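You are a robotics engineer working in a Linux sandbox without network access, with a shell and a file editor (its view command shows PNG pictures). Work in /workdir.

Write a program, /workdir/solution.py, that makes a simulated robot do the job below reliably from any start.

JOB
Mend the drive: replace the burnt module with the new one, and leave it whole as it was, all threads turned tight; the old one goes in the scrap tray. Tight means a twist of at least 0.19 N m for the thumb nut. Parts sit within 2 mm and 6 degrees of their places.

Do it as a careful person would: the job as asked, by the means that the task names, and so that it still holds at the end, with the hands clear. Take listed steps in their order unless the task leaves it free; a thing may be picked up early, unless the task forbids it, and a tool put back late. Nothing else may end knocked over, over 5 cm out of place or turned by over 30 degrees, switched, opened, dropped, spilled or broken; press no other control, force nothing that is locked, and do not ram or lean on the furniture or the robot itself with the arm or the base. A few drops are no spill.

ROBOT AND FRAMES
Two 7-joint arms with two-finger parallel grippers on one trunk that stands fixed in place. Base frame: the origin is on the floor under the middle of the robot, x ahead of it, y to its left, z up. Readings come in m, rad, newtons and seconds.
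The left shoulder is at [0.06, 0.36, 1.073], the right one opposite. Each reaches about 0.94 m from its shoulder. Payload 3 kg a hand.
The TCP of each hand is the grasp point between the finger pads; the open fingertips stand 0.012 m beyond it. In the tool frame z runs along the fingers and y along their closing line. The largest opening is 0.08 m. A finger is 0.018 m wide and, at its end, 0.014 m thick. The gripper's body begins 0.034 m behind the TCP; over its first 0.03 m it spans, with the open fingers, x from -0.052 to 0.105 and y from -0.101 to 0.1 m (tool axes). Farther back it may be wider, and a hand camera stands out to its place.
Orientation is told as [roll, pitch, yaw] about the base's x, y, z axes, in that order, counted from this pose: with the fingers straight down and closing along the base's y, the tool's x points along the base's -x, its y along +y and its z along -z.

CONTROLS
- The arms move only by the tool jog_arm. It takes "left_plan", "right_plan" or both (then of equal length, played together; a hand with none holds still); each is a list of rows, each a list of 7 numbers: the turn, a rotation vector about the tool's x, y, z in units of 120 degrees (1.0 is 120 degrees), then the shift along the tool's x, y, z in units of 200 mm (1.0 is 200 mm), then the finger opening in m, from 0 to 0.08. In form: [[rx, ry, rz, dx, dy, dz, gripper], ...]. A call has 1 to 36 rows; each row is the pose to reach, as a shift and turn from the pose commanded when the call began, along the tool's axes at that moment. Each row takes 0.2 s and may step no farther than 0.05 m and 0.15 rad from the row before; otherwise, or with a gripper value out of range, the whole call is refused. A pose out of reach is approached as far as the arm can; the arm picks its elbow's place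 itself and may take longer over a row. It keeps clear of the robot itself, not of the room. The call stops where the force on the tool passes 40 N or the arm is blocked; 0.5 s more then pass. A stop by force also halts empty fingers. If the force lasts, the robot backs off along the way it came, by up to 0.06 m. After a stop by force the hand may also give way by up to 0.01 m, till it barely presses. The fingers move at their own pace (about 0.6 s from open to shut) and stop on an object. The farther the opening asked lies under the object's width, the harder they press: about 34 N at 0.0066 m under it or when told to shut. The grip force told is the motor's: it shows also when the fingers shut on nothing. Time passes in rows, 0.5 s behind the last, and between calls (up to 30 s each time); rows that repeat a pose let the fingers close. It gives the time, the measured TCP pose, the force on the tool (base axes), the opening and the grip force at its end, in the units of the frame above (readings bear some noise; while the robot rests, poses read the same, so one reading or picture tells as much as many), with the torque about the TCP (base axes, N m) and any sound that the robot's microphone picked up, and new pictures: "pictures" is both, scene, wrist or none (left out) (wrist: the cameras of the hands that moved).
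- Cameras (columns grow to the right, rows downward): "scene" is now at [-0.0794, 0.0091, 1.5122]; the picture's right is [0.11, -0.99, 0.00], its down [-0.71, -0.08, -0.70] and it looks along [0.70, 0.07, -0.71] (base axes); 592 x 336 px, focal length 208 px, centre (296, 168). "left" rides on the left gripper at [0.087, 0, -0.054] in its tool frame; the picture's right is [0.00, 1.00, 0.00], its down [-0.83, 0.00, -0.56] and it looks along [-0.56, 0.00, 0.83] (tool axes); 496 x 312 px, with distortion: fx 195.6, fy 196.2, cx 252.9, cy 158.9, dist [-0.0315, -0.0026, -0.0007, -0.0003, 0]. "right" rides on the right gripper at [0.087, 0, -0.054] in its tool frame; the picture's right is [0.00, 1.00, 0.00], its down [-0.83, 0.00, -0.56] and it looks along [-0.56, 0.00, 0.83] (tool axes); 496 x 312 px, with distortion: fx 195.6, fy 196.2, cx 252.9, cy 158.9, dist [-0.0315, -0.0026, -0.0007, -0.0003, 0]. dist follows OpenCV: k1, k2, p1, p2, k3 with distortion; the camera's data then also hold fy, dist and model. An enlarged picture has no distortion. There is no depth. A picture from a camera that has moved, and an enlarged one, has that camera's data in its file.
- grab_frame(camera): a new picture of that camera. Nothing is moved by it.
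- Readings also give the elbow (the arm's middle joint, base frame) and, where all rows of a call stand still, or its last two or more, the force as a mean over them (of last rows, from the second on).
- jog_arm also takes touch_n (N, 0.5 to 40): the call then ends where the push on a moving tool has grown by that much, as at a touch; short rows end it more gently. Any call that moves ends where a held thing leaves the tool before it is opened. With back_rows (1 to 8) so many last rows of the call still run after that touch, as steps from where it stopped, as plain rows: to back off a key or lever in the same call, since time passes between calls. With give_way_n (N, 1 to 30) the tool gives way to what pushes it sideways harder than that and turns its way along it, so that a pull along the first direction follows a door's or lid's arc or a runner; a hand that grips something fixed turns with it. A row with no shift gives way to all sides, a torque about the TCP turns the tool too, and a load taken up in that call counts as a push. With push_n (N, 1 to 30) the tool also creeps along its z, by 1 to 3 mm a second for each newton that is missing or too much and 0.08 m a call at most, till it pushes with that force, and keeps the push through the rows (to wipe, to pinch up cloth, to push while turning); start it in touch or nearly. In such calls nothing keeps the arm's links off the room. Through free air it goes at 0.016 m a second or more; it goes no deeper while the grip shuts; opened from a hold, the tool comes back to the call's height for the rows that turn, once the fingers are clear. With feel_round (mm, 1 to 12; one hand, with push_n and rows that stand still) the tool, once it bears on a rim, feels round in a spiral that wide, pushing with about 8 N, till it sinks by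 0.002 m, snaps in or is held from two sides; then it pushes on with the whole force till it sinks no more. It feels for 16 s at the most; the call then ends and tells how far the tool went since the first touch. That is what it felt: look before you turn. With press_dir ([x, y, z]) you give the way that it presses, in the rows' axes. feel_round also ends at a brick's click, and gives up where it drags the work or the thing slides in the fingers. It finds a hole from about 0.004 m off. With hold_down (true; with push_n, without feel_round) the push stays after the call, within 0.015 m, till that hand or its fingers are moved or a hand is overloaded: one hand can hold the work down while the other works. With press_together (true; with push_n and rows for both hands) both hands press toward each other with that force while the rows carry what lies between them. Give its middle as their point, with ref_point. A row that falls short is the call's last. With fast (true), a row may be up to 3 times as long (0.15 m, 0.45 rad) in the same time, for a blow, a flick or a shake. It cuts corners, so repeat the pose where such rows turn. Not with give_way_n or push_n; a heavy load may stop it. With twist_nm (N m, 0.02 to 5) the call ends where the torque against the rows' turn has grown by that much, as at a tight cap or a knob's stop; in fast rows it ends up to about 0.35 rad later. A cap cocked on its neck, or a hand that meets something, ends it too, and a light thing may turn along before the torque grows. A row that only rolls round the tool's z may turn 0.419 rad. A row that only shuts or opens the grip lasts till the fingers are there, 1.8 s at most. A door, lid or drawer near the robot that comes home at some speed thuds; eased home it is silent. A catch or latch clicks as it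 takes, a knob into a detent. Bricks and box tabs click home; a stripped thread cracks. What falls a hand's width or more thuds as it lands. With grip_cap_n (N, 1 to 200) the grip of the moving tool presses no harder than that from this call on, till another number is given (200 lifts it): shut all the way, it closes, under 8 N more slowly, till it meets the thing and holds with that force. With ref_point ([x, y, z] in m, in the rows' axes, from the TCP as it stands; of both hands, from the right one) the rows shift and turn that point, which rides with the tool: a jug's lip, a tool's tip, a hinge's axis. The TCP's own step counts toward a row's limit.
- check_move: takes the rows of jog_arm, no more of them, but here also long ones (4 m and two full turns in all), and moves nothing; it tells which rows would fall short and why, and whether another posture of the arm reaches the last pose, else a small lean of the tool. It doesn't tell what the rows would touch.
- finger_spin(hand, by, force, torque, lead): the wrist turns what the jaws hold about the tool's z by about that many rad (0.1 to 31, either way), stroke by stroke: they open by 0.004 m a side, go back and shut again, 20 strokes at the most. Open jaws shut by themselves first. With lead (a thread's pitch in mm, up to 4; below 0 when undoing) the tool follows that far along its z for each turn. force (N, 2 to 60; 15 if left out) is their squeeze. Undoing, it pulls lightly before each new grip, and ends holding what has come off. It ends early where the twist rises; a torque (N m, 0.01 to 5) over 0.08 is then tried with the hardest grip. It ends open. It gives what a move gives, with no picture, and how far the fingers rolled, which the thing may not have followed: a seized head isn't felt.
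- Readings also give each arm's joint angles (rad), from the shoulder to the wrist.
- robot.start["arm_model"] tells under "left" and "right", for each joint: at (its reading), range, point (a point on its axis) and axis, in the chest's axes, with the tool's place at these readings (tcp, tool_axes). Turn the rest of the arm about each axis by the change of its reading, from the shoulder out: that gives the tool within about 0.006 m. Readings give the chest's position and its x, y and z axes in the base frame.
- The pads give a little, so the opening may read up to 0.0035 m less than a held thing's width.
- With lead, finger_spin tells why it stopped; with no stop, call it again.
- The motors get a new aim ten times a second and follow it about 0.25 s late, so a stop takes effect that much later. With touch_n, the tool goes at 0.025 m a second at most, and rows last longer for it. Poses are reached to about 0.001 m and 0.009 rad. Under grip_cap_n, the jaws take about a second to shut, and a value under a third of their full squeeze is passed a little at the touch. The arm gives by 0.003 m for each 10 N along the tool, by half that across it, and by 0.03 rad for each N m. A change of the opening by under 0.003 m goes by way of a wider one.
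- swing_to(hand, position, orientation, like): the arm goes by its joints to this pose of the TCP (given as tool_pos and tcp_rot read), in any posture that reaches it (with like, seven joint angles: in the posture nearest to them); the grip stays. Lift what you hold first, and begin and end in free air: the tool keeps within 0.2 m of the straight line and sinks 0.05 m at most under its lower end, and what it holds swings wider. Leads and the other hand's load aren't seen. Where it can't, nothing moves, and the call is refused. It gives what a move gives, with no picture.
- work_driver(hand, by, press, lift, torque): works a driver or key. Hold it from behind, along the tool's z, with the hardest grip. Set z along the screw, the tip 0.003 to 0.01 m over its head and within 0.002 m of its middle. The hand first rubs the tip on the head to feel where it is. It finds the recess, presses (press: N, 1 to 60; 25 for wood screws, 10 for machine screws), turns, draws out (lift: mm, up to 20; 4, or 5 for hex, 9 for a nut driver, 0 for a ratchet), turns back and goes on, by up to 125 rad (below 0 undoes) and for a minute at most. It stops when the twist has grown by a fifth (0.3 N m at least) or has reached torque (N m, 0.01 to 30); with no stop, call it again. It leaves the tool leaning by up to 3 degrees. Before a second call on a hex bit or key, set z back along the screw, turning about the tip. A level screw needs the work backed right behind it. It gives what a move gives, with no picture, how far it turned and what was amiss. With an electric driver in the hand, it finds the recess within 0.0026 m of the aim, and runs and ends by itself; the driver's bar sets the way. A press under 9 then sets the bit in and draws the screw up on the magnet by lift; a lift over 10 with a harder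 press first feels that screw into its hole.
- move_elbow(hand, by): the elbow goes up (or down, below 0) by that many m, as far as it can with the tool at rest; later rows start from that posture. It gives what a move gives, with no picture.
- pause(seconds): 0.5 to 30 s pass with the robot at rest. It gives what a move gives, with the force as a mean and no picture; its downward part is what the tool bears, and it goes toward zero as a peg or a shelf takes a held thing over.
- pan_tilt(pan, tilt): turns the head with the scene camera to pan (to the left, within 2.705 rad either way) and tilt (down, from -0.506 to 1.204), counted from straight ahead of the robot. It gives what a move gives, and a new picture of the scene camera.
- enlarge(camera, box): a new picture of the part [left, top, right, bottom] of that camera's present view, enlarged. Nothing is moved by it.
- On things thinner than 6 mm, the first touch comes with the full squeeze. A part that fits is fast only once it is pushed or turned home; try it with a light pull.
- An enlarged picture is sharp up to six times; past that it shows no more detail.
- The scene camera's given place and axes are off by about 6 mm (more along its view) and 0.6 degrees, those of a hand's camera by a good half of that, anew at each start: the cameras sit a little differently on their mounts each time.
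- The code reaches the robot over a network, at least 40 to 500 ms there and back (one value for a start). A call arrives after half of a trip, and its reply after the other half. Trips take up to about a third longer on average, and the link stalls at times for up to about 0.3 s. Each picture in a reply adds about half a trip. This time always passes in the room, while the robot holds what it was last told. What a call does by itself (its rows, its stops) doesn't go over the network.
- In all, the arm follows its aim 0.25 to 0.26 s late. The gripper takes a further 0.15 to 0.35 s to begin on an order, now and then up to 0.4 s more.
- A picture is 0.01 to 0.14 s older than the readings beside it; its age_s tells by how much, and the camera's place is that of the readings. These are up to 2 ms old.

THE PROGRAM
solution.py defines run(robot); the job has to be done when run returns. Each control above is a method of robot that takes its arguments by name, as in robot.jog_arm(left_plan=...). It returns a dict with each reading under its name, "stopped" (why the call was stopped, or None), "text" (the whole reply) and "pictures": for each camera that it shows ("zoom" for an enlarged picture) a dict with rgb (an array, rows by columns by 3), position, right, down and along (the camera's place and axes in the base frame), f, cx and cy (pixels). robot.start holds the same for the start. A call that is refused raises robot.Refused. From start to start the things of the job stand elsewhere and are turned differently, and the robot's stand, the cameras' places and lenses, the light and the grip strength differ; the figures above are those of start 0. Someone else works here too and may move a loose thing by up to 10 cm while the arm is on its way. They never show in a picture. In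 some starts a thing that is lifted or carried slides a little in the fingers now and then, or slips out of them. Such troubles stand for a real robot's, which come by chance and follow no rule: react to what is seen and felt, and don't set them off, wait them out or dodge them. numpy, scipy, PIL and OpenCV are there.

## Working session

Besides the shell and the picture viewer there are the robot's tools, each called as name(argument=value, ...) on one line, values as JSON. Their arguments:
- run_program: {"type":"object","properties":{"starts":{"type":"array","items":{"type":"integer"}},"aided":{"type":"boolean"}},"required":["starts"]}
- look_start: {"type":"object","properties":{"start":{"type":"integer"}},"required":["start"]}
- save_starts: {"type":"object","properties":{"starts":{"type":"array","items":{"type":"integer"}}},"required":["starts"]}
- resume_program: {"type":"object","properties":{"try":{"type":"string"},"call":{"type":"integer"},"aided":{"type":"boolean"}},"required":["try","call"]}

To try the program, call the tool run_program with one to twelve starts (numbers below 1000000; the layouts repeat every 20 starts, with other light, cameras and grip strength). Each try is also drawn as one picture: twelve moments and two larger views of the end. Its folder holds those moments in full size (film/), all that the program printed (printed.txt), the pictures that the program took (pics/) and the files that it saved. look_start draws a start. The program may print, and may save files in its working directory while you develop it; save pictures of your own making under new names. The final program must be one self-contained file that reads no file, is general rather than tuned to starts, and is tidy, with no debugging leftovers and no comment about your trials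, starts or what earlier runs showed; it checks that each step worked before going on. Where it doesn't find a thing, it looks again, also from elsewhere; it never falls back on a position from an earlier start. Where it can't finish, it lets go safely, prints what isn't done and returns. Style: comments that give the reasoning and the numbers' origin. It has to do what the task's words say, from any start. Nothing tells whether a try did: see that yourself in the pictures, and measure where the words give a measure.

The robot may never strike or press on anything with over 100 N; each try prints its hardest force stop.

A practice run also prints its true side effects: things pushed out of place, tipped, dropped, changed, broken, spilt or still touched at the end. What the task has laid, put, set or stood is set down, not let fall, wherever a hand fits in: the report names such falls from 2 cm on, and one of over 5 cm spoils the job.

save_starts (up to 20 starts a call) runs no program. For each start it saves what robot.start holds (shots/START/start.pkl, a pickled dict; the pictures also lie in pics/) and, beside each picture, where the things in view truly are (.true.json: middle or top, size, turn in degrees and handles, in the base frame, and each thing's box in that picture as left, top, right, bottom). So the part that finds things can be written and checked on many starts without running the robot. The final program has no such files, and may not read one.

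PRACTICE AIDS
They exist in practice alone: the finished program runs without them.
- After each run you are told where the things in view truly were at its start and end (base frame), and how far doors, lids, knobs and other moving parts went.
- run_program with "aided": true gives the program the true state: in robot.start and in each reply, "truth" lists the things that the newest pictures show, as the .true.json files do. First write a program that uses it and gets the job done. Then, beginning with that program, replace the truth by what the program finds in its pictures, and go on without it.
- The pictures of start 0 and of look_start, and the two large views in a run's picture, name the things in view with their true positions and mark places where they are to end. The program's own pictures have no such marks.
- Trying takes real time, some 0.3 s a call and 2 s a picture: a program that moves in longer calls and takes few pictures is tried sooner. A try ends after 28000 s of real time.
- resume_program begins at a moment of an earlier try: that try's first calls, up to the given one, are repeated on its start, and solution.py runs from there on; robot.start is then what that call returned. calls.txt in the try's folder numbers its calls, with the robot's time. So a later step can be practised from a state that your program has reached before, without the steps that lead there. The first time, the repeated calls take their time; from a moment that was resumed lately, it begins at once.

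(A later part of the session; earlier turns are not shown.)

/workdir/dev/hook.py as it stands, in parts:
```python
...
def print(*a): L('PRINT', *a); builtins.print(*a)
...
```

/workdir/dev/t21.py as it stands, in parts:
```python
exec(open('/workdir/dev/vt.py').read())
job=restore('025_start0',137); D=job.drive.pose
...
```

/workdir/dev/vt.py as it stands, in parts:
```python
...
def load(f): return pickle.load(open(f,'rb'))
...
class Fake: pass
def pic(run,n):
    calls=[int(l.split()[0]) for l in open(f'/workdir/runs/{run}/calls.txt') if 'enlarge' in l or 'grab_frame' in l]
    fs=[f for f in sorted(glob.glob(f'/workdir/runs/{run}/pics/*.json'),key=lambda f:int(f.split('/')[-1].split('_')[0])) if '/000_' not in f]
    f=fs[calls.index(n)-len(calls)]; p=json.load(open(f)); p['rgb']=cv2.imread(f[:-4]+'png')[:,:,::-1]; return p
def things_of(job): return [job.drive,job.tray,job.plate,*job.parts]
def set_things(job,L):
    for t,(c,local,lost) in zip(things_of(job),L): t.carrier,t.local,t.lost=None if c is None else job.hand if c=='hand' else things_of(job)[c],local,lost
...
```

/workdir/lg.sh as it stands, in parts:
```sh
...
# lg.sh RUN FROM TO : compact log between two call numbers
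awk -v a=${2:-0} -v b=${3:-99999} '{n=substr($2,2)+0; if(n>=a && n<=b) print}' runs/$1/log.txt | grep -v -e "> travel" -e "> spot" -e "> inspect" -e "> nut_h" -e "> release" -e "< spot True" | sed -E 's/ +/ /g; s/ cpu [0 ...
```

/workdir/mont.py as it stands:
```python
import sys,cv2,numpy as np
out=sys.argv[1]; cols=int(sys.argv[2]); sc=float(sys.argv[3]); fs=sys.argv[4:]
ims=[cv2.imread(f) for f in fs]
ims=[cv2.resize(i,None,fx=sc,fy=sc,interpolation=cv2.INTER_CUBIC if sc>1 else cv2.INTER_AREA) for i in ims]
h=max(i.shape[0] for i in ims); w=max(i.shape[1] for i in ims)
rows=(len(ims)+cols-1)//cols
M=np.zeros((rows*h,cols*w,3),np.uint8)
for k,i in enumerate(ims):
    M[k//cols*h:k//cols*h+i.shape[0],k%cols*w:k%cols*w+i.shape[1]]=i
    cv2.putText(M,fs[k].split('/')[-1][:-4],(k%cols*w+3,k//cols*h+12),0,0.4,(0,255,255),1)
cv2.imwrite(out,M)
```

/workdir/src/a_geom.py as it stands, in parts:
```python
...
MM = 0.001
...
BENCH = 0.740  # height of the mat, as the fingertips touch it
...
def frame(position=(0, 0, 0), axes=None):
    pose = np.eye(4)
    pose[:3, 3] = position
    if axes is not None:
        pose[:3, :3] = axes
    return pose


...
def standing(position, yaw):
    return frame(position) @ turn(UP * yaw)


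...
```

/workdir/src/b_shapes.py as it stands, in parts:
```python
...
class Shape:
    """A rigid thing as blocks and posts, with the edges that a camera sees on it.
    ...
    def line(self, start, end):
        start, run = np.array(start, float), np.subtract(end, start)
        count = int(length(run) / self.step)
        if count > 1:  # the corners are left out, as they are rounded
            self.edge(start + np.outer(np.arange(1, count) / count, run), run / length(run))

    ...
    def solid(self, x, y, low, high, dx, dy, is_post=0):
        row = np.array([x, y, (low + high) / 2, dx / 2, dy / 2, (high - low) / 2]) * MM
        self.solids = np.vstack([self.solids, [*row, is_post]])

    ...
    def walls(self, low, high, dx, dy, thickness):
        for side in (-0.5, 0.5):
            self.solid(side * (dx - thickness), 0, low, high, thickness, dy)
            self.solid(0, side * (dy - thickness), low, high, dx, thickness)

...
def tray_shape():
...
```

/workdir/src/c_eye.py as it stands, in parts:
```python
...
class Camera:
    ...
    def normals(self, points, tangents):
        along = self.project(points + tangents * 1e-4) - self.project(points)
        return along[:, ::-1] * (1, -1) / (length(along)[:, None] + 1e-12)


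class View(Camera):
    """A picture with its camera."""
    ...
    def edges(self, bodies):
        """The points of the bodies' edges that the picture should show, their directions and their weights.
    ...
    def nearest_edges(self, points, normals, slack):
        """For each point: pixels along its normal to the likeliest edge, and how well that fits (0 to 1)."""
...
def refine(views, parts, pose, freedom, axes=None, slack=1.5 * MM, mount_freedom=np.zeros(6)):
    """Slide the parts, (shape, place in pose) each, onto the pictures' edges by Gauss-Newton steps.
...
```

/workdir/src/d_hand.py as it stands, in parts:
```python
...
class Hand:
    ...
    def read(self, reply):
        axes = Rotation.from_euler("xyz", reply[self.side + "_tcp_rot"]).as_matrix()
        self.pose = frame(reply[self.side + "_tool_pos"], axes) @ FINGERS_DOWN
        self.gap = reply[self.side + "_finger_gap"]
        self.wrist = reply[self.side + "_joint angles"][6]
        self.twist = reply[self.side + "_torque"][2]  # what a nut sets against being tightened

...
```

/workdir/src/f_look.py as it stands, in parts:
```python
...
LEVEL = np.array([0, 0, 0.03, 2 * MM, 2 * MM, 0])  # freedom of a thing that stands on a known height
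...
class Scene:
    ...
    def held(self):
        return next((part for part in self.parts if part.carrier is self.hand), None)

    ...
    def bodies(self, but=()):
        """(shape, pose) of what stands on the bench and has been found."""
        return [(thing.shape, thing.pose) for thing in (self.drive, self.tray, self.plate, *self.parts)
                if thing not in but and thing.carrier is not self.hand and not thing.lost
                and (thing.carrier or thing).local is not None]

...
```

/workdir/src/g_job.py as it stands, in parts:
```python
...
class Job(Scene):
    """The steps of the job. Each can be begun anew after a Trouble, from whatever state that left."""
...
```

```bash
cd /workdir; grep -n "tighten" runs/026_start3/log.txt; awk '/> tighten/{f=1} f' runs/026_start3/log.txt | sed -E 's/ +/ /g; s/ cpu [0-9.]+//' | cut -c1-170 | head -90
```

```text
926: 846.7 #444 > tighten second nut
957: 873.9 #474 > tighten first nut
 846.7 #444 > tighten second nut
 849.0 #445 jog n1 rz0.00 d [0. 0. 0.] g20.5 -> [786.2 163.2 838.6] j7 1.60 gap 23.8 F [-0.1, 1.8, 1.0] Tz 0.03 
 849.8 #446 jog n1 rz0.00 d [0. 0. 0.] g0.0 -> [786.2 163.2 838.6] j7 1.60 gap 23.3 F [-1.0, 2.5, 0.9] Tz 0.0 
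 850.6 #447 jog n1 rz0.04 d [0. 0. 0.] g0.0 -> [786.2 163.2 838.6] j7 1.56 gap 23.3 F [-0.6, 2.3, 0.4] Tz 0.05 
 851.3 #448 jog n1 rz0.12 d [0. 0. 0.] g0.0 -> [786.2 163.2 838.6] j7 1.44 gap 23.3 F [0.3, 2.3, 0.6] Tz 0.09 
 852.1 #449 jog n1 rz0.12 d [0. 0. 0.] g0.0 -> [786.2 163.2 838.5] j7 1.33 gap 23.3 F [-0.9, 3.5, 1.2] Tz 0.08 
 852.8 #450 jog n1 rz0.12 d [0. 0. 0.] g0.0 -> [786.2 163.2 838.5] j7 1.21 gap 23.3 F [-0.1, 2.6, 0.7] Tz 0.1 
 853.6 #451 jog n1 rz0.12 d [0. 0. 0.] g0.0 -> [786.2 163.2 838.5] j7 1.10 gap 23.3 F [0.7, 3.4, -0.1] Tz 0.1 
 854.4 #452 jog n1 rz0.12 d [0. 0. 0.] g0.0 -> [786.2 163.2 838.5] j7 0.98 gap 23.3 F [-0.7, 3.1, 0.2] Tz 0.08 
 855.1 #453 jog n1 rz0.12 d [0. 0. 0.] g0.0 -> [787. 162.6 838.3] j7 0.87 gap 23.3 F [-2.0, 3.5, 0.8] Tz 0.07 
 855.9 #454 jog n1 rz0.12 d [0. 0. 0.] g0.0 -> [787.2 162.4 838.3] j7 0.77 gap 23.3 F [-0.9, 3.4, 0.1] Tz 0.09 
 856.6 #455 jog n1 rz0.12 d [0. 0. 0.] g0.0 -> [787.2 162.4 838.2] j7 0.65 gap 23.3 F [0.1, 4.5, 0.3] Tz 0.15 
 857.5 #456 jog n1 rz0.12 d [0. 0. 0.] g0.0 -> [787.2 162.4 838.2] j7 0.53 gap 23.3 F [1.4, -0.3, 0.4] Tz 0.12 
 858.3 #457 jog n1 rz0.12 d [0. 0. 0.] g0.0 -> [787.3 162.3 838.2] j7 0.42 gap 23.3 F [-2.0, 0.0, -0.2] Tz 0.0 
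 859.8 #458 jog n1 rz0.12 d [0. 0. 0.] g0.0 -> [787.3 162.4 838.2] j7 0.30 gap 23.3 F [-1.9, 1.1, -0.5] Tz 0.09 
 860.6 #459 jog n1 rz0.12 d [0. 0. 0.] g0.0 -> [787.4 162.1 838.2] j7 0.18 gap 23.3 F [-0.1, 0.4, -1.3] Tz 0.17 
 861.4 #460 jog n1 rz0.12 d [0. 0. 0.] g0.0 -> [787.5 162. 838.6] j7 0.07 gap 23.3 F [2.2, -0.5, -1.2] Tz 0.28 
 862.1 #461 jog n1 rz0.04 d [0. 0. 0.] g0.0 -> [787.5 162. 838.6] j7 0.03 gap 23.3 F [2.9, -1.1, -1.5] Tz 0.19 
 863.0 #462 jog n1 rz0.12 d [0. 0. 0.] g0.0 -> [787.5 161.8 838.6] j7 -0.08 gap 23.3 F [3.8, -1.5, -3.1] Tz 0.27 
 863.7 #463 jog n1 rz0.04 d [0. 0. 0.] g0.0 -> [787.4 161.8 838.7] j7 -0.12 gap 23.3 F [3.4, -0.5, -3.2] Tz 0.36 
 864.5 #464 jog n1 rz0.04 d [0. 0. 0.] g0.0 -> [787.1 161.2 838.3] j7 -0.17 gap 23.3 F [4.0, -2.2, -3.9] Tz 0.26 
 865.2 #465 jog n1 rz0.04 d [0. 0. 0.] g0.0 -> [787. 161.3 838.3] j7 -0.21 gap 23.3 F [1.8, -2.4, -4.4] Tz 0.3 
 866.0 #466 jog n1 rz0.04 d [0. 0. 0.] g0.0 -> [786.9 161.3 838.3] j7 -0.26 gap 23.2 F [-0.1, -2.5, -2.1] Tz 0.29 
 866.8 #467 jog n1 rz0.04 d [0. 0. 0.] g0.0 -> [786.8 161.4 838.3] j7 -0.29 gap 23.2 F [-0.2, -4.0, -3.7] Tz 0.33 
 867.5 #468 jog n1 rz0.04 d [0. 0. 0.] g0.0 -> [786.6 161.6 838.4] j7 -0.34 gap 23.2 F [1.1, -2.9, -2.4] Tz 0.25 
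 868.4 #469 jog n1 rz0.04 d [0. 0. 0.] g0.0 -> [786.6 161.6 838.4] j7 -0.39 gap 23.2 F [-1.8, -1.3, -1.9] Tz 0.38 
 869.1 #470 jog n1 rz0.04 d [0. 0. 0.] g0.0 -> [786.5 161.4 838.7] j7 -0.43 gap 23.2 F [0.1, -4.1, -2.6] Tz 0.29 
 869.9 #471 jog n1 rz0.04 d [0. 0. 0.] g0.0 -> [786.3 161.6 838.7] j7 -0.47 gap 23.2 F [-0.5, -3.7, -4.3] Tz 0.29 
 870.7 #472 jog n1 rz0.04 d [0. 0. 0.] g0.0 -> [786.3 161.5 838.8] j7 -0.51 gap 23.2 F [1.5, -2.9, -0.9] Tz 0.47 
 872.6 #473 jog n1 rz0.00 d [0. 0. 0.] g35.0 -> [786.1 162.4 838.6] j7 -0.52 gap 35.2 F [-0.3, 0.2, -0.1] Tz 0.01 
 873.9 #474 jog n4 rz-0.00 d [ 0.1 0.1 -30. ] g35.0 -> [786.8 162.2 868.5] j7 -0.53 gap 35.2 F [0.1, 0.5, 0.8] Tz 0.0 
 873.9 #474 > tighten first nut
 873.9 #474 > straddle first nut
 873.9 #474 > travel
 879.3 #475 jog n24 rz-2.65 d [-30.1 -66.7 -10.4] g60.0 -> [738. 106.8 879.6] j7 2.07 gap 60.7 F [0.1, -0.8, -0.3] Tz -0.05 
 879.3 #476 > spot drive
 879.3 #476 match m173_476_drive 0.63 n1333 e15.6 (759.1 138.4 740.0 y-139.7 t0.0) ERR [0.1 0.4 0. ] y0.3 tilt 0
 879.3 #476 < spot True (759.0 138.5 740.0 y-139.7 t0.0) ERR [-0. 0.5 0. ] y0.3 tilt 0
 879.3 #476 > nut_height first nut
 879.3 #476 match m174_476_first_nut 0.72 n88 e4.9 (731.6 115.2 822.6 y-117.2 t0.1) ERR [0.6 0.1 0.1] y6.8 tilt 0
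 879.3 #476 < nut_height -0.00036752349522584105 (731.5 115.2 822.6 y168.0 t0.0) ERR [0.5 0.2 0.1] y22.0 tilt 0
 881.7 #477 jog n2 rz0.15 d [-7.5 6.9 24.8] g38.0 -> [732. 115.1 853.6] j7 1.90 gap 38.3 F [0.1, -0.9, -0.4] Tz 0.02 
 882.5 #478 jog n1 rz-0.00 d [ 0. 0.5 -1. ] g38.0 -> [730.8 114.8 855.2] j7 1.92 gap 38.3 F [-0.3, -1.4, 0.1] Tz 0.0 
 883.3 #479 jog n1 rz0.01 d [-0.5 -0.6 0.6] g38.0 -> [731.8 115.1 854.1] j7 1.91 gap 38.3 F [-0.2, -0.2, -0.3] Tz 0.04 
 884.7 #480 jog n4 rz-0.00 d [-0.1 0.3 15.5] g38.0 {'touch_n': 10} -> [731.6 115.9 839.6] j7 1.92 gap 38.3 F [0.9, -0.6, -0.3] Tz 0.01 
 885.4 #481 jog n1 rz-0.00 d [ 0.7 -0.1 1. ] g38.0 -> [731.7 114.7 838.3] j7 1.92 gap 38.3 F [0.3, 0.2, -0.4] Tz -0.03 
 885.4 #481 < straddle True (731.5 115.2 822.6 y168.0 t0.0) ERR [0.5 0.2 0.1] y22.0 tilt 0
 886.6 #482 jog n1 rz0.00 d [0. 0. 0.] g20.5 -> [731.5 114.9 838.3] j7 1.92 gap 23.9 F [-0.9, 0.7, 0.0] Tz -0.03 
 887.3 #483 jog n1 rz0.00 d [0. 0. 0.] g0.0 -> [731.5 114.9 838.3] j7 1.92 gap 23.0 F [-2.2, 2.5, 2.4] Tz -0.03 
 888.1 #484 jog n1 rz0.04 d [0. 0. 0.] g0.0 -> [731.5 114.7 838.2] j7 1.89 gap 23.3 F [-4.2, 1.1, 2.1] Tz 0.47 
 888.9 #485 jog n1 rz0.04 d [0. 0. 0.] g0.0 -> [731.4 114.5 838.2] j7 1.85 gap 23.6 F [-2.4, 0.2, 0.2] Tz 0.54 
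 890.4 #486 jog n1 rz0.00 d [0. 0. 0.] g35.0 -> [732.2 114.8 838.4] j7 1.83 gap 34.9 F [-0.1, -0.2, 0.0] Tz -0.01 
 891.8 #487 jog n4 rz-0.00 d [ 0.1 0.1 -30. ] g35.0 -> [731.8 114.8 869.2] j7 1.82 gap 34.9 F [-1.3, 0.2, 0.7] Tz 0.02 
 891.8 #487 > finish
 891.8 #487 > travel
 896.2 #488 jog n19 rz2.14 d [-30.5 -19.1 -19.6] g80.0 -> [758.9 138.7 888.2] j7 -0.24 gap 80.1 F [0.5, 0.6, 0.1] Tz -0.04 
 896.2 #488 > check_seated finger guard
 896.2 #489 > spot drive
 896.2 #489 match m175_489_drive 0.61 n1226 e14.4 (758.5 138.1 740.0 y-139.7 t0.0) ERR [-0.5 0.1 0. ] y0.3 tilt 0
 896.2 #489 < spot True (758.6 137.8 740.0 y-139.9 t0.0) ERR [-0.4 -0.2 0. ] y0.1 tilt 0
 896.2 #489 > spot finger guard
 896.2 #489 match m176_489_finger_guard 0.78 n416 e11.8 (758.7 138.0 813.0 y-139.9 t0.0) ERR [-0.3 0. 0. ] y0.1 tilt 0
 896.2 #489 < spot True (758.7 138.0 813.0 y-139.9 t0.0) ERR [-0.3 0. 0. ] y0.1 tilt 0
 896.2 #490 > nut_height first nut
 896.2 #490 match m177_490_first_nut 0.59 n89 e3.7 (731.0 114.6 822.6 y-117.4 t0.4) ERR [-0. -0.4 0.1] y7.6 tilt 0
 896.2 #490 < nut_height -0.0003594361230834231 (731.1 114.6 822.6 y74.0 t0.0) ERR [ 0.1 -0.4 0.1] y19.0 tilt 0
 896.2 #490 > nut_height second nut
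 896.2 #490 match m178_490_second_nut 0.70 n90 e4.7 (786.2 161.0 822.6 y-117.4 t0.2) ERR [ 0.2 -1. 0.1] y12.6 tilt 0
 896.2 #490 < nut_height -0.00042106439008948726 (786.1 161.0 822.6 y-73.2 t0.0) ERR [ 0.1 -1. 0.1] y11.8 tilt 0
 896.2 #490 > withdraw
 896.2 #490 > travel
 900.5 #491 jog n9 rz-0.87 d [ 213.6 -79.6 -152.2] g80.0 -> [ 560.2 249.6 1041.8] j7 0.12 gap 80.1 F [0.2, -0.5, 0.2] Tz 0.05 
 900.5 #491 PRINT The drive is mended, both nuts are tight and the burnt module lies in the scrap tray.
```

```bash
cd /workdir; grep -E "match m[0-9]+_[0-9]+_drive" runs/026_start3/log.txt | awk '{print $2, $4,$5,$8,$9,$11}' | tr -d '(' | awk '{printf "%s %s (%s %s %s) | ", $1,$3,$4,$5,$6} END{print ""}'; python mont.py /tmp/a.png 2 1 runs/026_start19/m029_66_drive.jpg runs/026_start19/m032_68_second_nut.jpg
```

```text
#6 0.27 (793.3 115.9 y-128.8) | #6 0.21 (1049.9 316.0 y156.3) | #6 0.16 (651.9 -249.7 y104.4) | #6 0.26 (1089.1 379.4 y-33.5) | #6 0.19 (854.7 120.6 y3.0) | #6 0.51 (767.4 138.0 y-127.4) | #6 0.21 (694.1 -272.1 y-125.4) | #12 0.70 (770.0 135.4 y-128.1) | #12 0.72 (765.7 136.6 y-128.1) | #12 0.70 (766.4 141.0 y-128.0) | #14 0.65 (768.1 138.0 y-128.6) | #52 0.59 (765.6 137.1 y-127.9) | #87 0.67 (766.2 135.8 y-127.5) | #103 0.62 (766.2 135.9 y-127.5) | #118 0.60 (766.1 136.6 y-127.4) | #133 0.68 (765.9 136.1 y-127.5) | #144 0.62 (765.7 135.4 y-127.4) | #166 0.62 (766.7 135.5 y-127.3) | #249 0.47 (765.5 134.8 y-127.7) | #258 0.67 (765.8 135.3 y-127.4) | #271 0.73 (765.6 135.4 y-127.4) | #281 0.67 (765.8 135.5 y-127.4) | #295 0.60 (765.9 135.6 y-127.4) | #304 0.60 (765.6 135.3 y-127.5) | #318 0.65 (765.9 135.6 y-127.4) | #328 0.65 (765.8 135.5 y-127.4) | #341 0.66 (765.9 135.6 y-127.4) | #345 0.63 (765.9 135.7 y-127.3) | #350 0.61 (765.4 136.0 y-127.9) | #355 0.59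 (765.7 135.6 y-127.9) | #360 0.57 (765.1 135.4 y-128.1) | #364 0.58 (763.9 133.1 y-129.3) | #369 0.58 (763.8 133.1 y-129.5) | #373 0.58 (763.7 133.2 y-129.4) | #378 0.59 (762.4 133.3 y-130.5) | #383 0.58 (762.4 133.7 y-130.8) | #387 0.56 (762.3 133.7 y-130.7) | #392 0.59 (762.0 134.0 y-130.8) | #405 0.62 (761.9 133.9 y-130.7) | #410 0.62 (761.8 134.0 y-130.6) | #415 0.60 (761.7 133.9 y-130.4) | #420 0.60 (762.1 134.1 y-130.7) | #425 0.58 (762.2 134.0 y-130.8) | #430 0.60 (762.7 133.8 y-131.1) | #435 0.57 (762.7 134.8 y-130.9) | #439 0.58 (763.0 134.7 y-131.1) | #444 0.65 (762.5 134.2 y-131.1) | #476 0.63 (759.1 138.4 y-139.7) | #489 0.61 (758.5 138.1 y-139.7) | 
```

View /tmp/a.png

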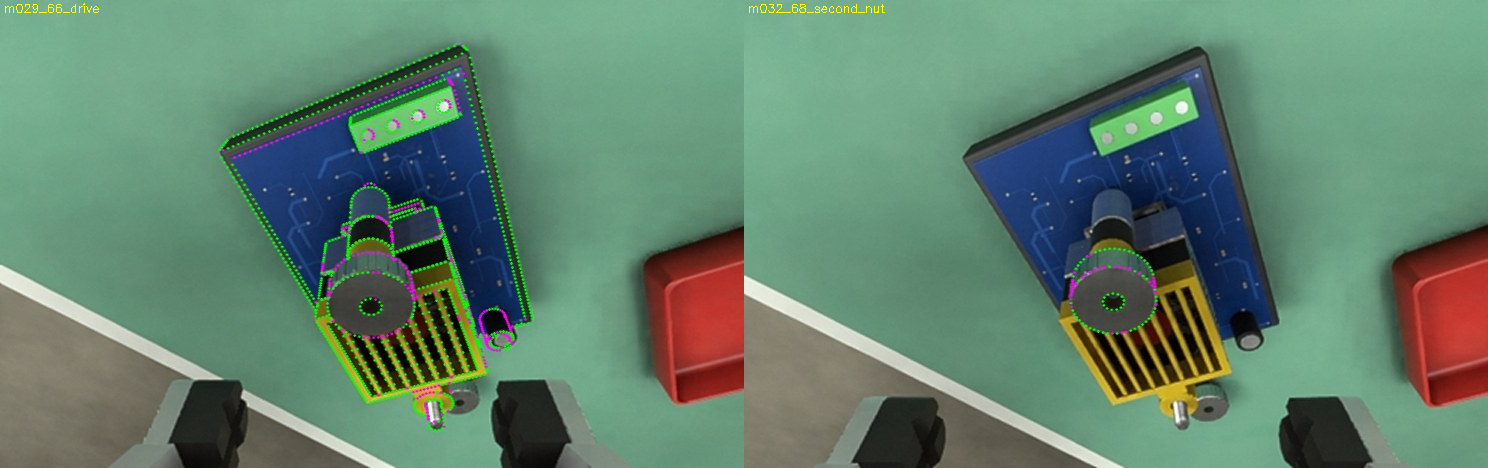

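```bash
cd /workdir; cat > dev/t22.py <<'E'
import pickle, glob, json, os, numpy as np, re
for d in sorted(glob.glob('runs/02*_start*')):
    n = int(d.split('start')[1])
    f = glob.glob(f'shots/{n%20}/pics/*scene.true.json') + glob.glob(f'shots/{n%20}/*scene.true.json')
    if not f or not os.path.exists(d+'/cases.pkl'): continue
    T = json.load(open(f[0])); T = T['things'] if isinstance(T, dict) else T
    T0 = {t['name']: np.array(t['centre']) for t in T if 'centre' in t}
    fh = open(d+'/cases.pkl','rb'); seq = {}
    while True:
        try: c = pickle.load(fh)
        except Exception: break
        t = c['truth']
        if t: seq.setdefault(t['name'], []).append((c['views'][0][0], np.array(t['centre'])))
    out = []
    for k in ('motor drive','scrap tray','spares plate','new module'):
        if k in seq and k in T0:
            dd = [(c, np.linalg.norm((p-T0[k])[:2])*1e3) for c,p in seq[k]]
            out.append('%s first %.0f max %.0f' % (k, dd[0][1], max(x[1] for x in dd)))
    print(d, ' | '.join(out))
E
python dev/t22.py; ls runs | tail -32 | tr '\n' ' '
```

```text
runs/026_start19 motor drive first 0 max 18 | scrap tray first 0 max 0 | spares plate first 0 max 0 | new module first 0 max 0
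runs/026_start3 motor drive first 0 max 9 | scrap tray first 0 max 0 | spares plate first 0 max 0 | new module first 0 max 345
runs/026_start5 motor drive first 0 max 2 | scrap tray first 0 max 0 | spares plate first 0 max 0 | new module first 0 max 0
runs/026_start6 motor drive first 0 max 2 | scrap tray first 0 max 0 | spares plate first 0 max 0 | new module first 0 max 0
012_start28 012_start29 012_start30 012_start31 012_start32 012_start33 013_start3 014_start3 015_start3 016_start3 017_start3 018_start3 019_start3 020_start3 021_start3 022_start3 023_start1 023_start2 023_start3 023_start7 024_start10 024_start12 024_start2 024_start3 025_start0 025_start3 025_start5 025_start6 026_start19 026_start3 026_start5 026_start6 
```

```bash
cd /workdir; grep -h "match m[0-9]*_[0-9]*_scrap_tray" runs/026_start{3,5,6}/log.txt | awk '$5>0.25' | sed -E 's/ +/ /g; s/ cpu.*//' | cut -c1-130; ls runs/026_start5/*tray*.jpg runs/026_start6/*tray*.jpg
```

```text
 7.2 #6 match m008_6_scrap_tray 0.61 n212 e6.0 (560.2 -99.8 740.0 y166.3 t0.0) ERR [ 2.2 -6.8 0.5] y0.3 tilt 0
 7.2 #6 match m009_6_scrap_tray 0.33 n156 e1.6 (945.6 294.2 740.0 y135.5 t0.0) ERR [387.6 387.2 0.5] y-30.5 tilt 0
 7.2 #6 match m010_6_scrap_tray 0.53 n193 e4.6 (558.3 -95.8 740.0 y166.9 t0.0) ERR [ 0.3 -2.8 0.5] y0.9 tilt 0
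 7.2 #6 match m011_6_scrap_tray 0.35 n141 e1.8 (1032.8 297.9 740.0 y174.3 t0.0) ERR [474.8 390.9 0.5] y8.3 tilt 0
 41.9 #12 match m023_12_scrap_tray 0.62 n190 e5.8 (554.9 -91.3 740.0 y-13.2 t0.0) ERR [-3.1 1.7 0.5] y0.8 tilt 0
 41.9 #12 match m024_12_scrap_tray 0.55 n201 e4.9 (555.8 -91.7 740.0 y-13.7 t0.0) ERR [-2.2 1.3 0.5] y0.3 tilt 0
 308.4 #144 match m048_144_scrap_tray 0.48 n249 e4.4 (555.5 -92.5 740.0 y-13.7 t0.0)
 361.8 #166 match m063_166_scrap_tray 0.54 n270 e5.5 (556.3 -92.8 740.0 y-14.0 t0.0) ERR [-1.7 0.2 0.5] y0.0 tilt 0
 403.8 #183 match m077_183_scrap_tray 0.50 n207 e4.3 (558.6 -93.0 740.0 y-14.4 t0.0) ERR [ 0.6 -0. 0.5] y-0.4 tilt 0
 436.4 #206 match m081_206_scrap_tray 0.54 n358 e6.5 (557.7 -93.2 740.0 y-13.9 t0.0) ERR [-0.3 -0.2 0.5] y0.1 tilt 0
 488.3 #227 match m092_227_scrap_tray 0.52 n371 e6.2 (558.0 -93.2 740.0 y-13.5 t0.0) ERR [ 0. -0.2 0.5] y0.5 tilt 0
 8.5 #6 match m007_6_scrap_tray 0.57 n166 e4.8 (598.6 -118.4 740.0 y44.4 t0.0) ERR [-2.4 1.6 0.5] y-0.6 tilt 0
 8.5 #6 match m008_6_scrap_tray 0.28 n184 e1.1 (1015.6 297.7 740.0 y135.3 t0.0) ERR [414.6 417.7 0.5] y-89.7 tilt 0
 8.5 #6 match m009_6_scrap_tray 0.60 n220 e5.9 (598.5 -116.7 740.0 y44.9 t0.0) ERR [-2.5 3.3 0.5] y-0.1 tilt 0
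 8.5 #6 match m010_6_scrap_tray 0.32 n133 e1.4 (1107.5 297.8 740.0 y177.2 t0.0) ERR [5.065e+02 4.178e+02 5.000e-01] y-47.8 tilt 0
 41.4 #12 match m020_12_scrap_tray 0.54 n202 e4.9 (599.2 -116.5 740.0 y43.8 t0.0) ERR [-1.8 3.5 0.5] y-1.2 tilt 0
 41.4 #12 match m021_12_scrap_tray 0.60 n222 e5.9 (599.3 -117.5 740.0 y44.4 t0.0) ERR [-1.7 2.5 0.5] y-0.6 tilt 0
 344.0 #142 match m045_142_scrap_tray 0.42 n203 e3.1 (600.6 -119.5 740.0 y44.7 t0.0) ERR [-0.4 0.5 0.5] y-0.3 tilt 0
 354.2 #149 match m046_149_scrap_tray 0.53 n285 e5.6 (601.9 -119.3 740.0 y44.8 t0.0) ERR [0.9 0.7 0.5] y-0.2 tilt 0
 406.3 #168 match m059_168_scrap_tray 0.36 n210 e2.4 (601.2 -120.1 740.0 y46.4 t0.0) ERR [ 0.2 -0.1 0.5] y1.4 tilt 0
 7.5 #6 match m008_6_scrap_tray 0.59 n179 e5.3 (592.9 -178.8 740.0 y44.7 t0.0) ERR [-8.1 12.2 0.5] y-0.3 tilt 0
 7.5 #6 match m009_6_scrap_tray 0.38 n182 e2.5 (1007.1 228.2 740.0 y134.7 t0.0) ERR [406.1 419.2 0.5] y89.7 tilt 0
 7.5 #6 match m010_6_scrap_tray 0.62 n193 e5.8 (589.8 -183.0 740.0 y44.6 t0.0) ERR [-11.2 8. 0.5] y-0.4 tilt 0
 7.5 #6 match m011_6_scrap_tray 0.31 n138 e1.3 (1105.3 225.7 740.0 y174.8 t0.0) ERR [5.043e+02 4.167e+02 5.000e-01] y-50.2 tilt 0
 40.7 #12 match m023_12_scrap_tray 0.58 n148 e4.7 (601.0 -190.0 740.0 y44.2 t0.0) ERR [0. 1. 0.5] y-0.8 tilt 0
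 40.7 #12 match m024_12_scrap_tray 0.63 n186 e5.9 (600.3 -189.5 740.0 y44.9 t0.0) ERR [-0.7 1.5 0.5] y-0.1 tilt 0
 329.9 #143 match m048_143_scrap_tray 0.40 n197 e2.9 (601.5 -190.5 740.0 y45.0 t0.0) ERR [0.5 0.5 0.5] y0.0 tilt 0
 339.1 #150 match m049_150_scrap_tray 0.53 n294 e5.7 (601.9 -190.4 740.0 y44.6 t0.0) ERR [0.9 0.6 0.5] y-0.4 tilt 0
 384.2 #166 match m063_166_scrap_tray 0.41 n168 e2.7 (601.3 -190.6 740.0 y44.9 t0.0) ERR [0.3 0.4 0.5] y-0.1 tilt 0
runs/026_start5/m007_6_scrap_tray.jpg
runs/026_start5/m008_6_scrap_tray.jpg
runs/026_start5/m009_6_scrap_tray.jpg
runs/026_start5/m010_6_scrap_tray.jpg
runs/026_start5/m020_12_scrap_tray.jpg
runs/026_start5/m021_12_scrap_tray.jpg
runs/026_start5/m045_142_scrap_tray.jpg
runs/026_start5/m046_149_scrap_tray.jpg
runs/026_start5/m059_168_scrap_tray.jpg
runs/026_start6/m008_6_scrap_tray.jpg
runs/026_start6/m009_6_scrap_tray.jpg
runs/026_start6/m010_6_scrap_tray.jpg
runs/026_start6/m011_6_scrap_tray.jpg
runs/026_start6/m023_12_scrap_tray.jpg
runs/026_start6/m024_12_scrap_tray.jpg
runs/026_start6/m048_143_scrap_tray.jpg
runs/026_start6/m049_150_scrap_tray.jpg
runs/026_start6/m063_166_scrap_tray.jpg
```

```bash
cd /workdir; python mont.py /tmp/a.png 2 1 runs/026_start5/m059_168_scrap_tray.jpg runs/026_start6/m048_143_scrap_tray.jpg runs/026_start5/m046_149_scrap_tray.jpg runs/026_start3/m081_206_scrap_tray.jpg
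```

```text
(no output)
```

View /tmp/a.png

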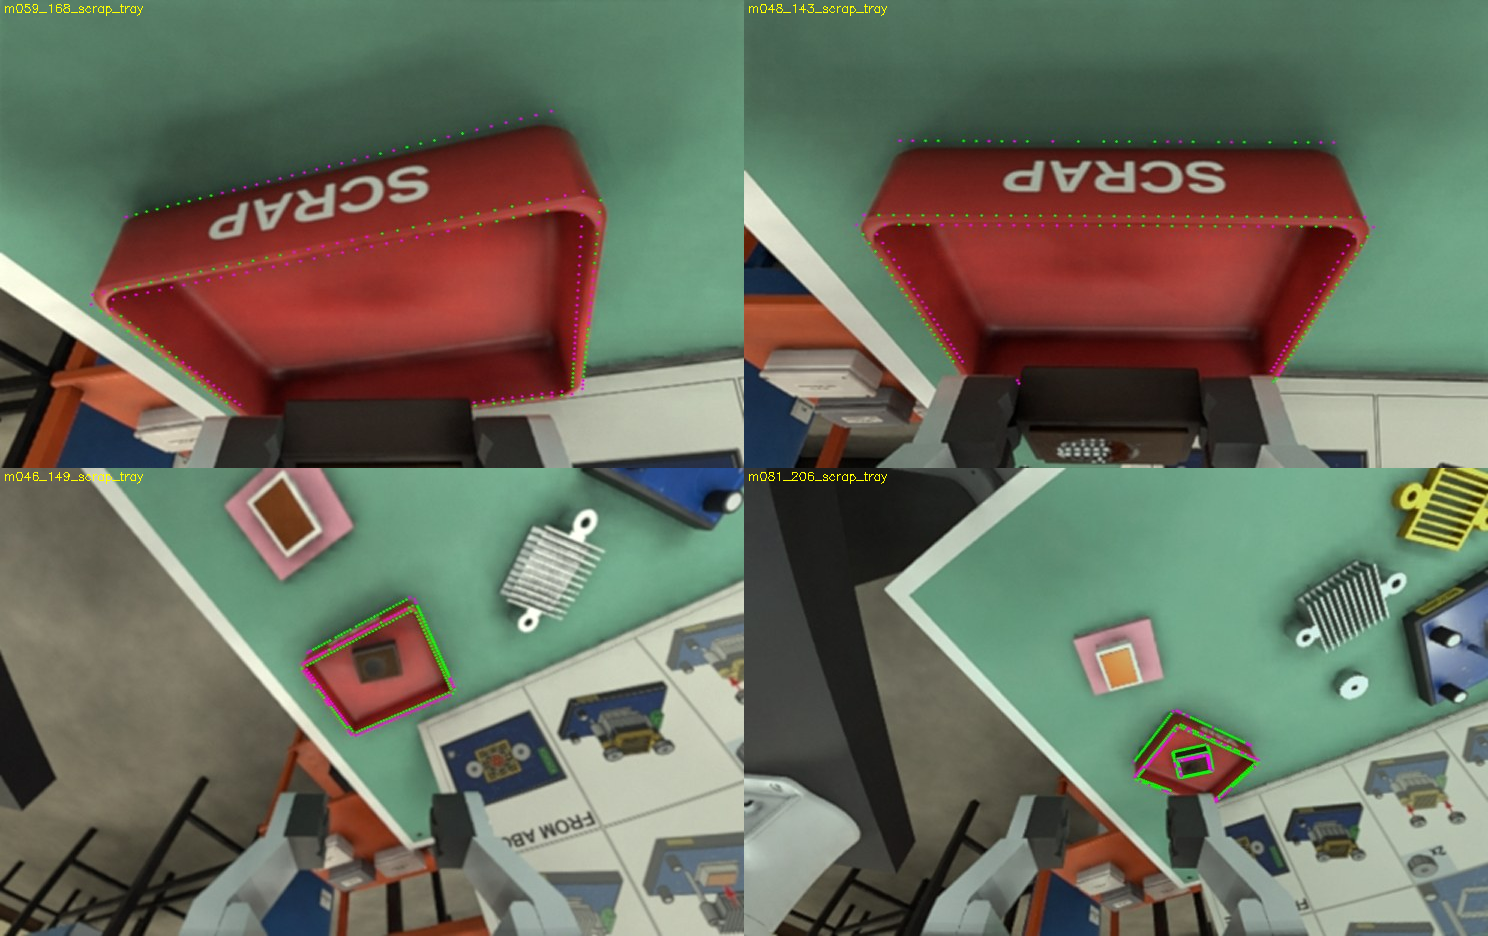

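```bash
cd /workdir; cat dev/vt.py | head -70; ls runs/026_start5/pics | head -8
```

```text
import pickle,numpy as np,cv2,glob,time,sys,json
exec(''.join(open(f).read() for f in sorted(glob.glob('/workdir/src/*.py'))))
def load(f): return pickle.load(open(f,'rb'))
def tpose(T,name,i=0):
    t=[t for t in T if t['name']==name and 'centre' in t][i]
    return standing((t['centre'][0],t['centre'][1],t['foot_top_z'][0]),np.radians(t['yaw']))
def draw(view,bodies,sc=2):
    im=cv2.resize(np.uint8(np.clip(view.rgb*255,0,255))[:,:,::-1],None,fx=sc,fy=sc,interpolation=cv2.INTER_CUBIC)
    P,T,_=view.edges(bodies)
    if len(P)<2: return im
    o,f=view.nearest_edges(P,view.normals(P,T),0.3*MM)
    for (u,v),w in zip((view.project(P)+0.5)*sc-0.5,f):
        cv2.circle(im,(int(u*16),int(v*16)),14 if sc>1 else 8,(0,255,0) if w>0.4 else (255,0,255),-1,cv2.LINE_AA,4)
    return im
def sheet(ims,cols,out='/workdir/v/a.png'):
    h=max(i.shape[0] for i in ims); w=max(i.shape[1] for i in ims)
    ims=[cv2.copyMakeBorder(i,0,h-i.shape[0],0,w-i.shape[1],0) for i in ims]
    ims=ims+[ims[0]*0]*(-len(ims)%cols)
    cv2.imwrite(out,np.vstack([np.hstack(ims[i:i+cols]) for i in range(0,len(ims),cols)]))
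def whole():
    return [(drive_shape(),frame()),(module_shape(),frame((0,0,.020))),(sink_shape(),frame((0,0,.034))),(fan_shape(),frame((0,0,.058))),(guard_shape(),frame((0,0,.073))),(nut_shape(),frame((.036,0,.083))),(nut_shape(),frame((-.036,0,.083)))]
class Fake: pass
def pic(run,n):
    calls=[int(l.split()[0]) for l in open(f'/workdir/runs/{run}/calls.txt') if 'enlarge' in l or 'grab_frame' in l]
    fs=[f for f in sorted(glob.glob(f'/workdir/runs/{run}/pics/*.json'),key=lambda f:int(f.split('/')[-1].split('_')[0])) if '/000_' not in f]
    f=fs[calls.index(n)-len(calls)]; p=json.load(open(f)); p['rgb']=cv2.imread(f[:-4]+'png')[:,:,::-1]; return p
def things_of(job): return [job.drive,job.tray,job.plate,*job.parts]
def set_things(job,L):
    for t,(c,local,lost) in zip(things_of(job),L): t.carrier,t.local,t.lost=None if c is None else job.hand if c=='hand' else things_of(job)[c],local,lost
def restore(run,n):
    s=load(f'/workdir/runs/{run}/state_{n}.pkl'); r=Fake(); r.start=load('/workdir/shots/0/start.pkl'); job=Job(r); job.lens=s['lens']
    job.mount,job.balance,job.offsets=s['mount'],s['balance'],s['offsets']; mean=np.mean(job.offsets,0); job.offset=frame(mean[:3,3],Rotation.from_matrix(mean[:3,:3]).as_matrix())
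    job.bench.mat,job.bench.top,job.bench.strangers=s['mat'],s['top'],s['strangers']; set_things(job,s['things']); return job
def P(pose): return '(%.1f %.1f %.1f y%.1f t%.1f)'%(*(pose[:3,3]*1e3),yaw_of(pose)/DEG,tilt_of(pose)/DEG)
000_left.json
000_left.png
000_right.json
000_right.png
000_scene.json
000_scene.png
004_left.json
004_left.png
```

```bash
cd /workdir; cat >> dev/vt.py <<'E'
def cases(run):
    fh=open(f'/workdir/runs/{run}/cases.pkl','rb')
    while True:
        try: yield pickle.load(fh)
        except EOFError: return
def case_job(run,c):
    r=Fake(); r.start=load('/workdir/shots/0/start.pkl'); job=Job(r); set_things(job,c['things']); job.hand.pose=c['hand']; job.balance=c['balance']
    views=[]
    for call,meta,mount,nh,hp,sol in c['views']:
        p=pic(run,call); v=View(dict(meta,rgb=p['rgb']),mount,c['balance'])
        if nh:
            s=Shape(); s.solids=sol; v.hand=[(s,hp)]
            if nh>1: v.hand.append((job.held.shape,job.held.pose))
        views.append(v)
    return job,views,things_of(job)[c['thing']]
E
cat > dev/t23.py <<'E'
exec(open('/workdir/dev/vt.py').read())
data=[]
for run in ('026_start3','026_start5','026_start6','026_start19'):
    for c in cases(run):
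        if 'scrap_tray' in c['name'] and c['views'][0][0]>=12 and c['fit'][0]>0.3:
            job,views,th=case_job(run,c); t=c['truth']
            if not t: continue
            pose=standing((*t['centre'][:2],BENCH),np.radians(t['yaw']))
            views[0].others=job.bodies(but=[th]); data.append((c['name'],views[0],pose))
print(len(data))
def outline(shape,z,dx,dy,r):
    for s in (-.5,.5):
        shape.line((r-dx/2,s*dy,z),(dx/2-r,s*dy,z)); shape.line((s*dx,r-dy/2,z),(s*dx,dy/2-r,z))
def mk(p,which=(0,1,2,3)):
    s=Shape(3); s.solid(0,0,0,4,108,88); s.walls(2,24,109,89,2.4)
    for k in which:
        z,inset=p[k]; outline(s,z,110-2*inset,90-2*inset,7)
    return s
p=[[2,0.3],[24.5,0.3],[24.5,2.8],[4,3.5]]
poses=[d[2] for d in data]
for it in range(3):
    poses=[refine([d[1]],[(mk(p,(0,1,2)),frame())],q,LEVEL).pose for d,q in zip(data,poses)]
    for k in range(4):
        best=[]
        for dz in np.arange(-1.5,1.6,0.5):
            for di in np.arange(-0.75,0.8,0.25):
                q=[list(x) for x in p]; q[k]=[p[k][0]+dz,p[k][1]+di]; s=mk(q,(k,)); tot=[]
                for d,pose in zip(data,poses):
                    Pn,T,w=d[1].edges([(s,pose)])
                    if len(Pn)>5: o,f=d[1].nearest_edges(Pn,d[1].normals(Pn,T),0.3*MM); tot.append((f*w).sum()/w.sum())
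                best.append((np.mean(tot) if tot else 0,q[k]))
        sc,p[k]=max(best); print(it,k,round(sc,2),p[k])
for d,q in zip(data,poses):
    print(d[0],'old %.2f'%refine([d[1]],[(tray_shape(),frame())],d[2],LEVEL).share,'new %.2f'%refine([d[1]],[(mk(p,(0,1,2)),frame())],d[2],LEVEL).share, 'with floor %.2f'%refine([d[1]],[(mk(p),frame())],d[2],LEVEL).share, np.round((q-d[2])[:2,3]*1e3,1))
E
python dev/t23.py
```

```text
10
0 0 0.84 [np.float64(1.5), np.float64(1.05)]
0 1 0.58 [np.float64(24.5), np.float64(0.04999999999999999)]
0 2 0.68 [np.float64(24.5), np.float64(2.3)]
0 3 0.59 [np.float64(4.0), np.float64(2.75)]
1 0 0.83 [np.float64(1.5), np.float64(1.05)]
1 1 0.66 [np.float64(24.5), np.float64(0.04999999999999999)]
1 2 0.68 [np.float64(24.5), np.float64(2.3)]
1 3 0.59 [np.float64(4.0), np.float64(2.75)]
2 0 0.83 [np.float64(1.5), np.float64(1.05)]
2 1 0.66 [np.float64(24.5), np.float64(0.04999999999999999)]
2 2 0.67 [np.float64(24.5), np.float64(2.3)]
2 3 0.59 [np.float64(4.0), np.float64(2.75)]
m063_166_scrap_tray old 0.54 new 0.65 with floor 0.58 [-0.8  1. ]
m077_183_scrap_tray old 0.49 new 0.66 with floor 0.58 [-0.7  0.2]
m081_206_scrap_tray old 0.51 new 0.57 with floor 0.61 [-1.   0.7]
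m092_227_scrap_tray old 0.51 new 0.55 with floor 0.60 [-0.6  0.8]
m045_142_scrap_tray old 0.42 new 0.77 with floor 0.77 [0.1 0.2]
m046_149_scrap_tray old 0.52 new 0.54 with floor 0.61 [-0.1  1.2]
m059_168_scrap_tray old 0.41 new 0.72 with floor 0.64 [0.  0.2]
m048_143_scrap_tray old 0.40 new 0.75 with floor 0.75 [0.7 0.3]
m049_150_scrap_tray old 0.54 new 0.52 with floor 0.59 [0.7 0.7]
m063_166_scrap_tray old 0.38 new 0.76 with floor 0.65 [0.4 0. ]
```

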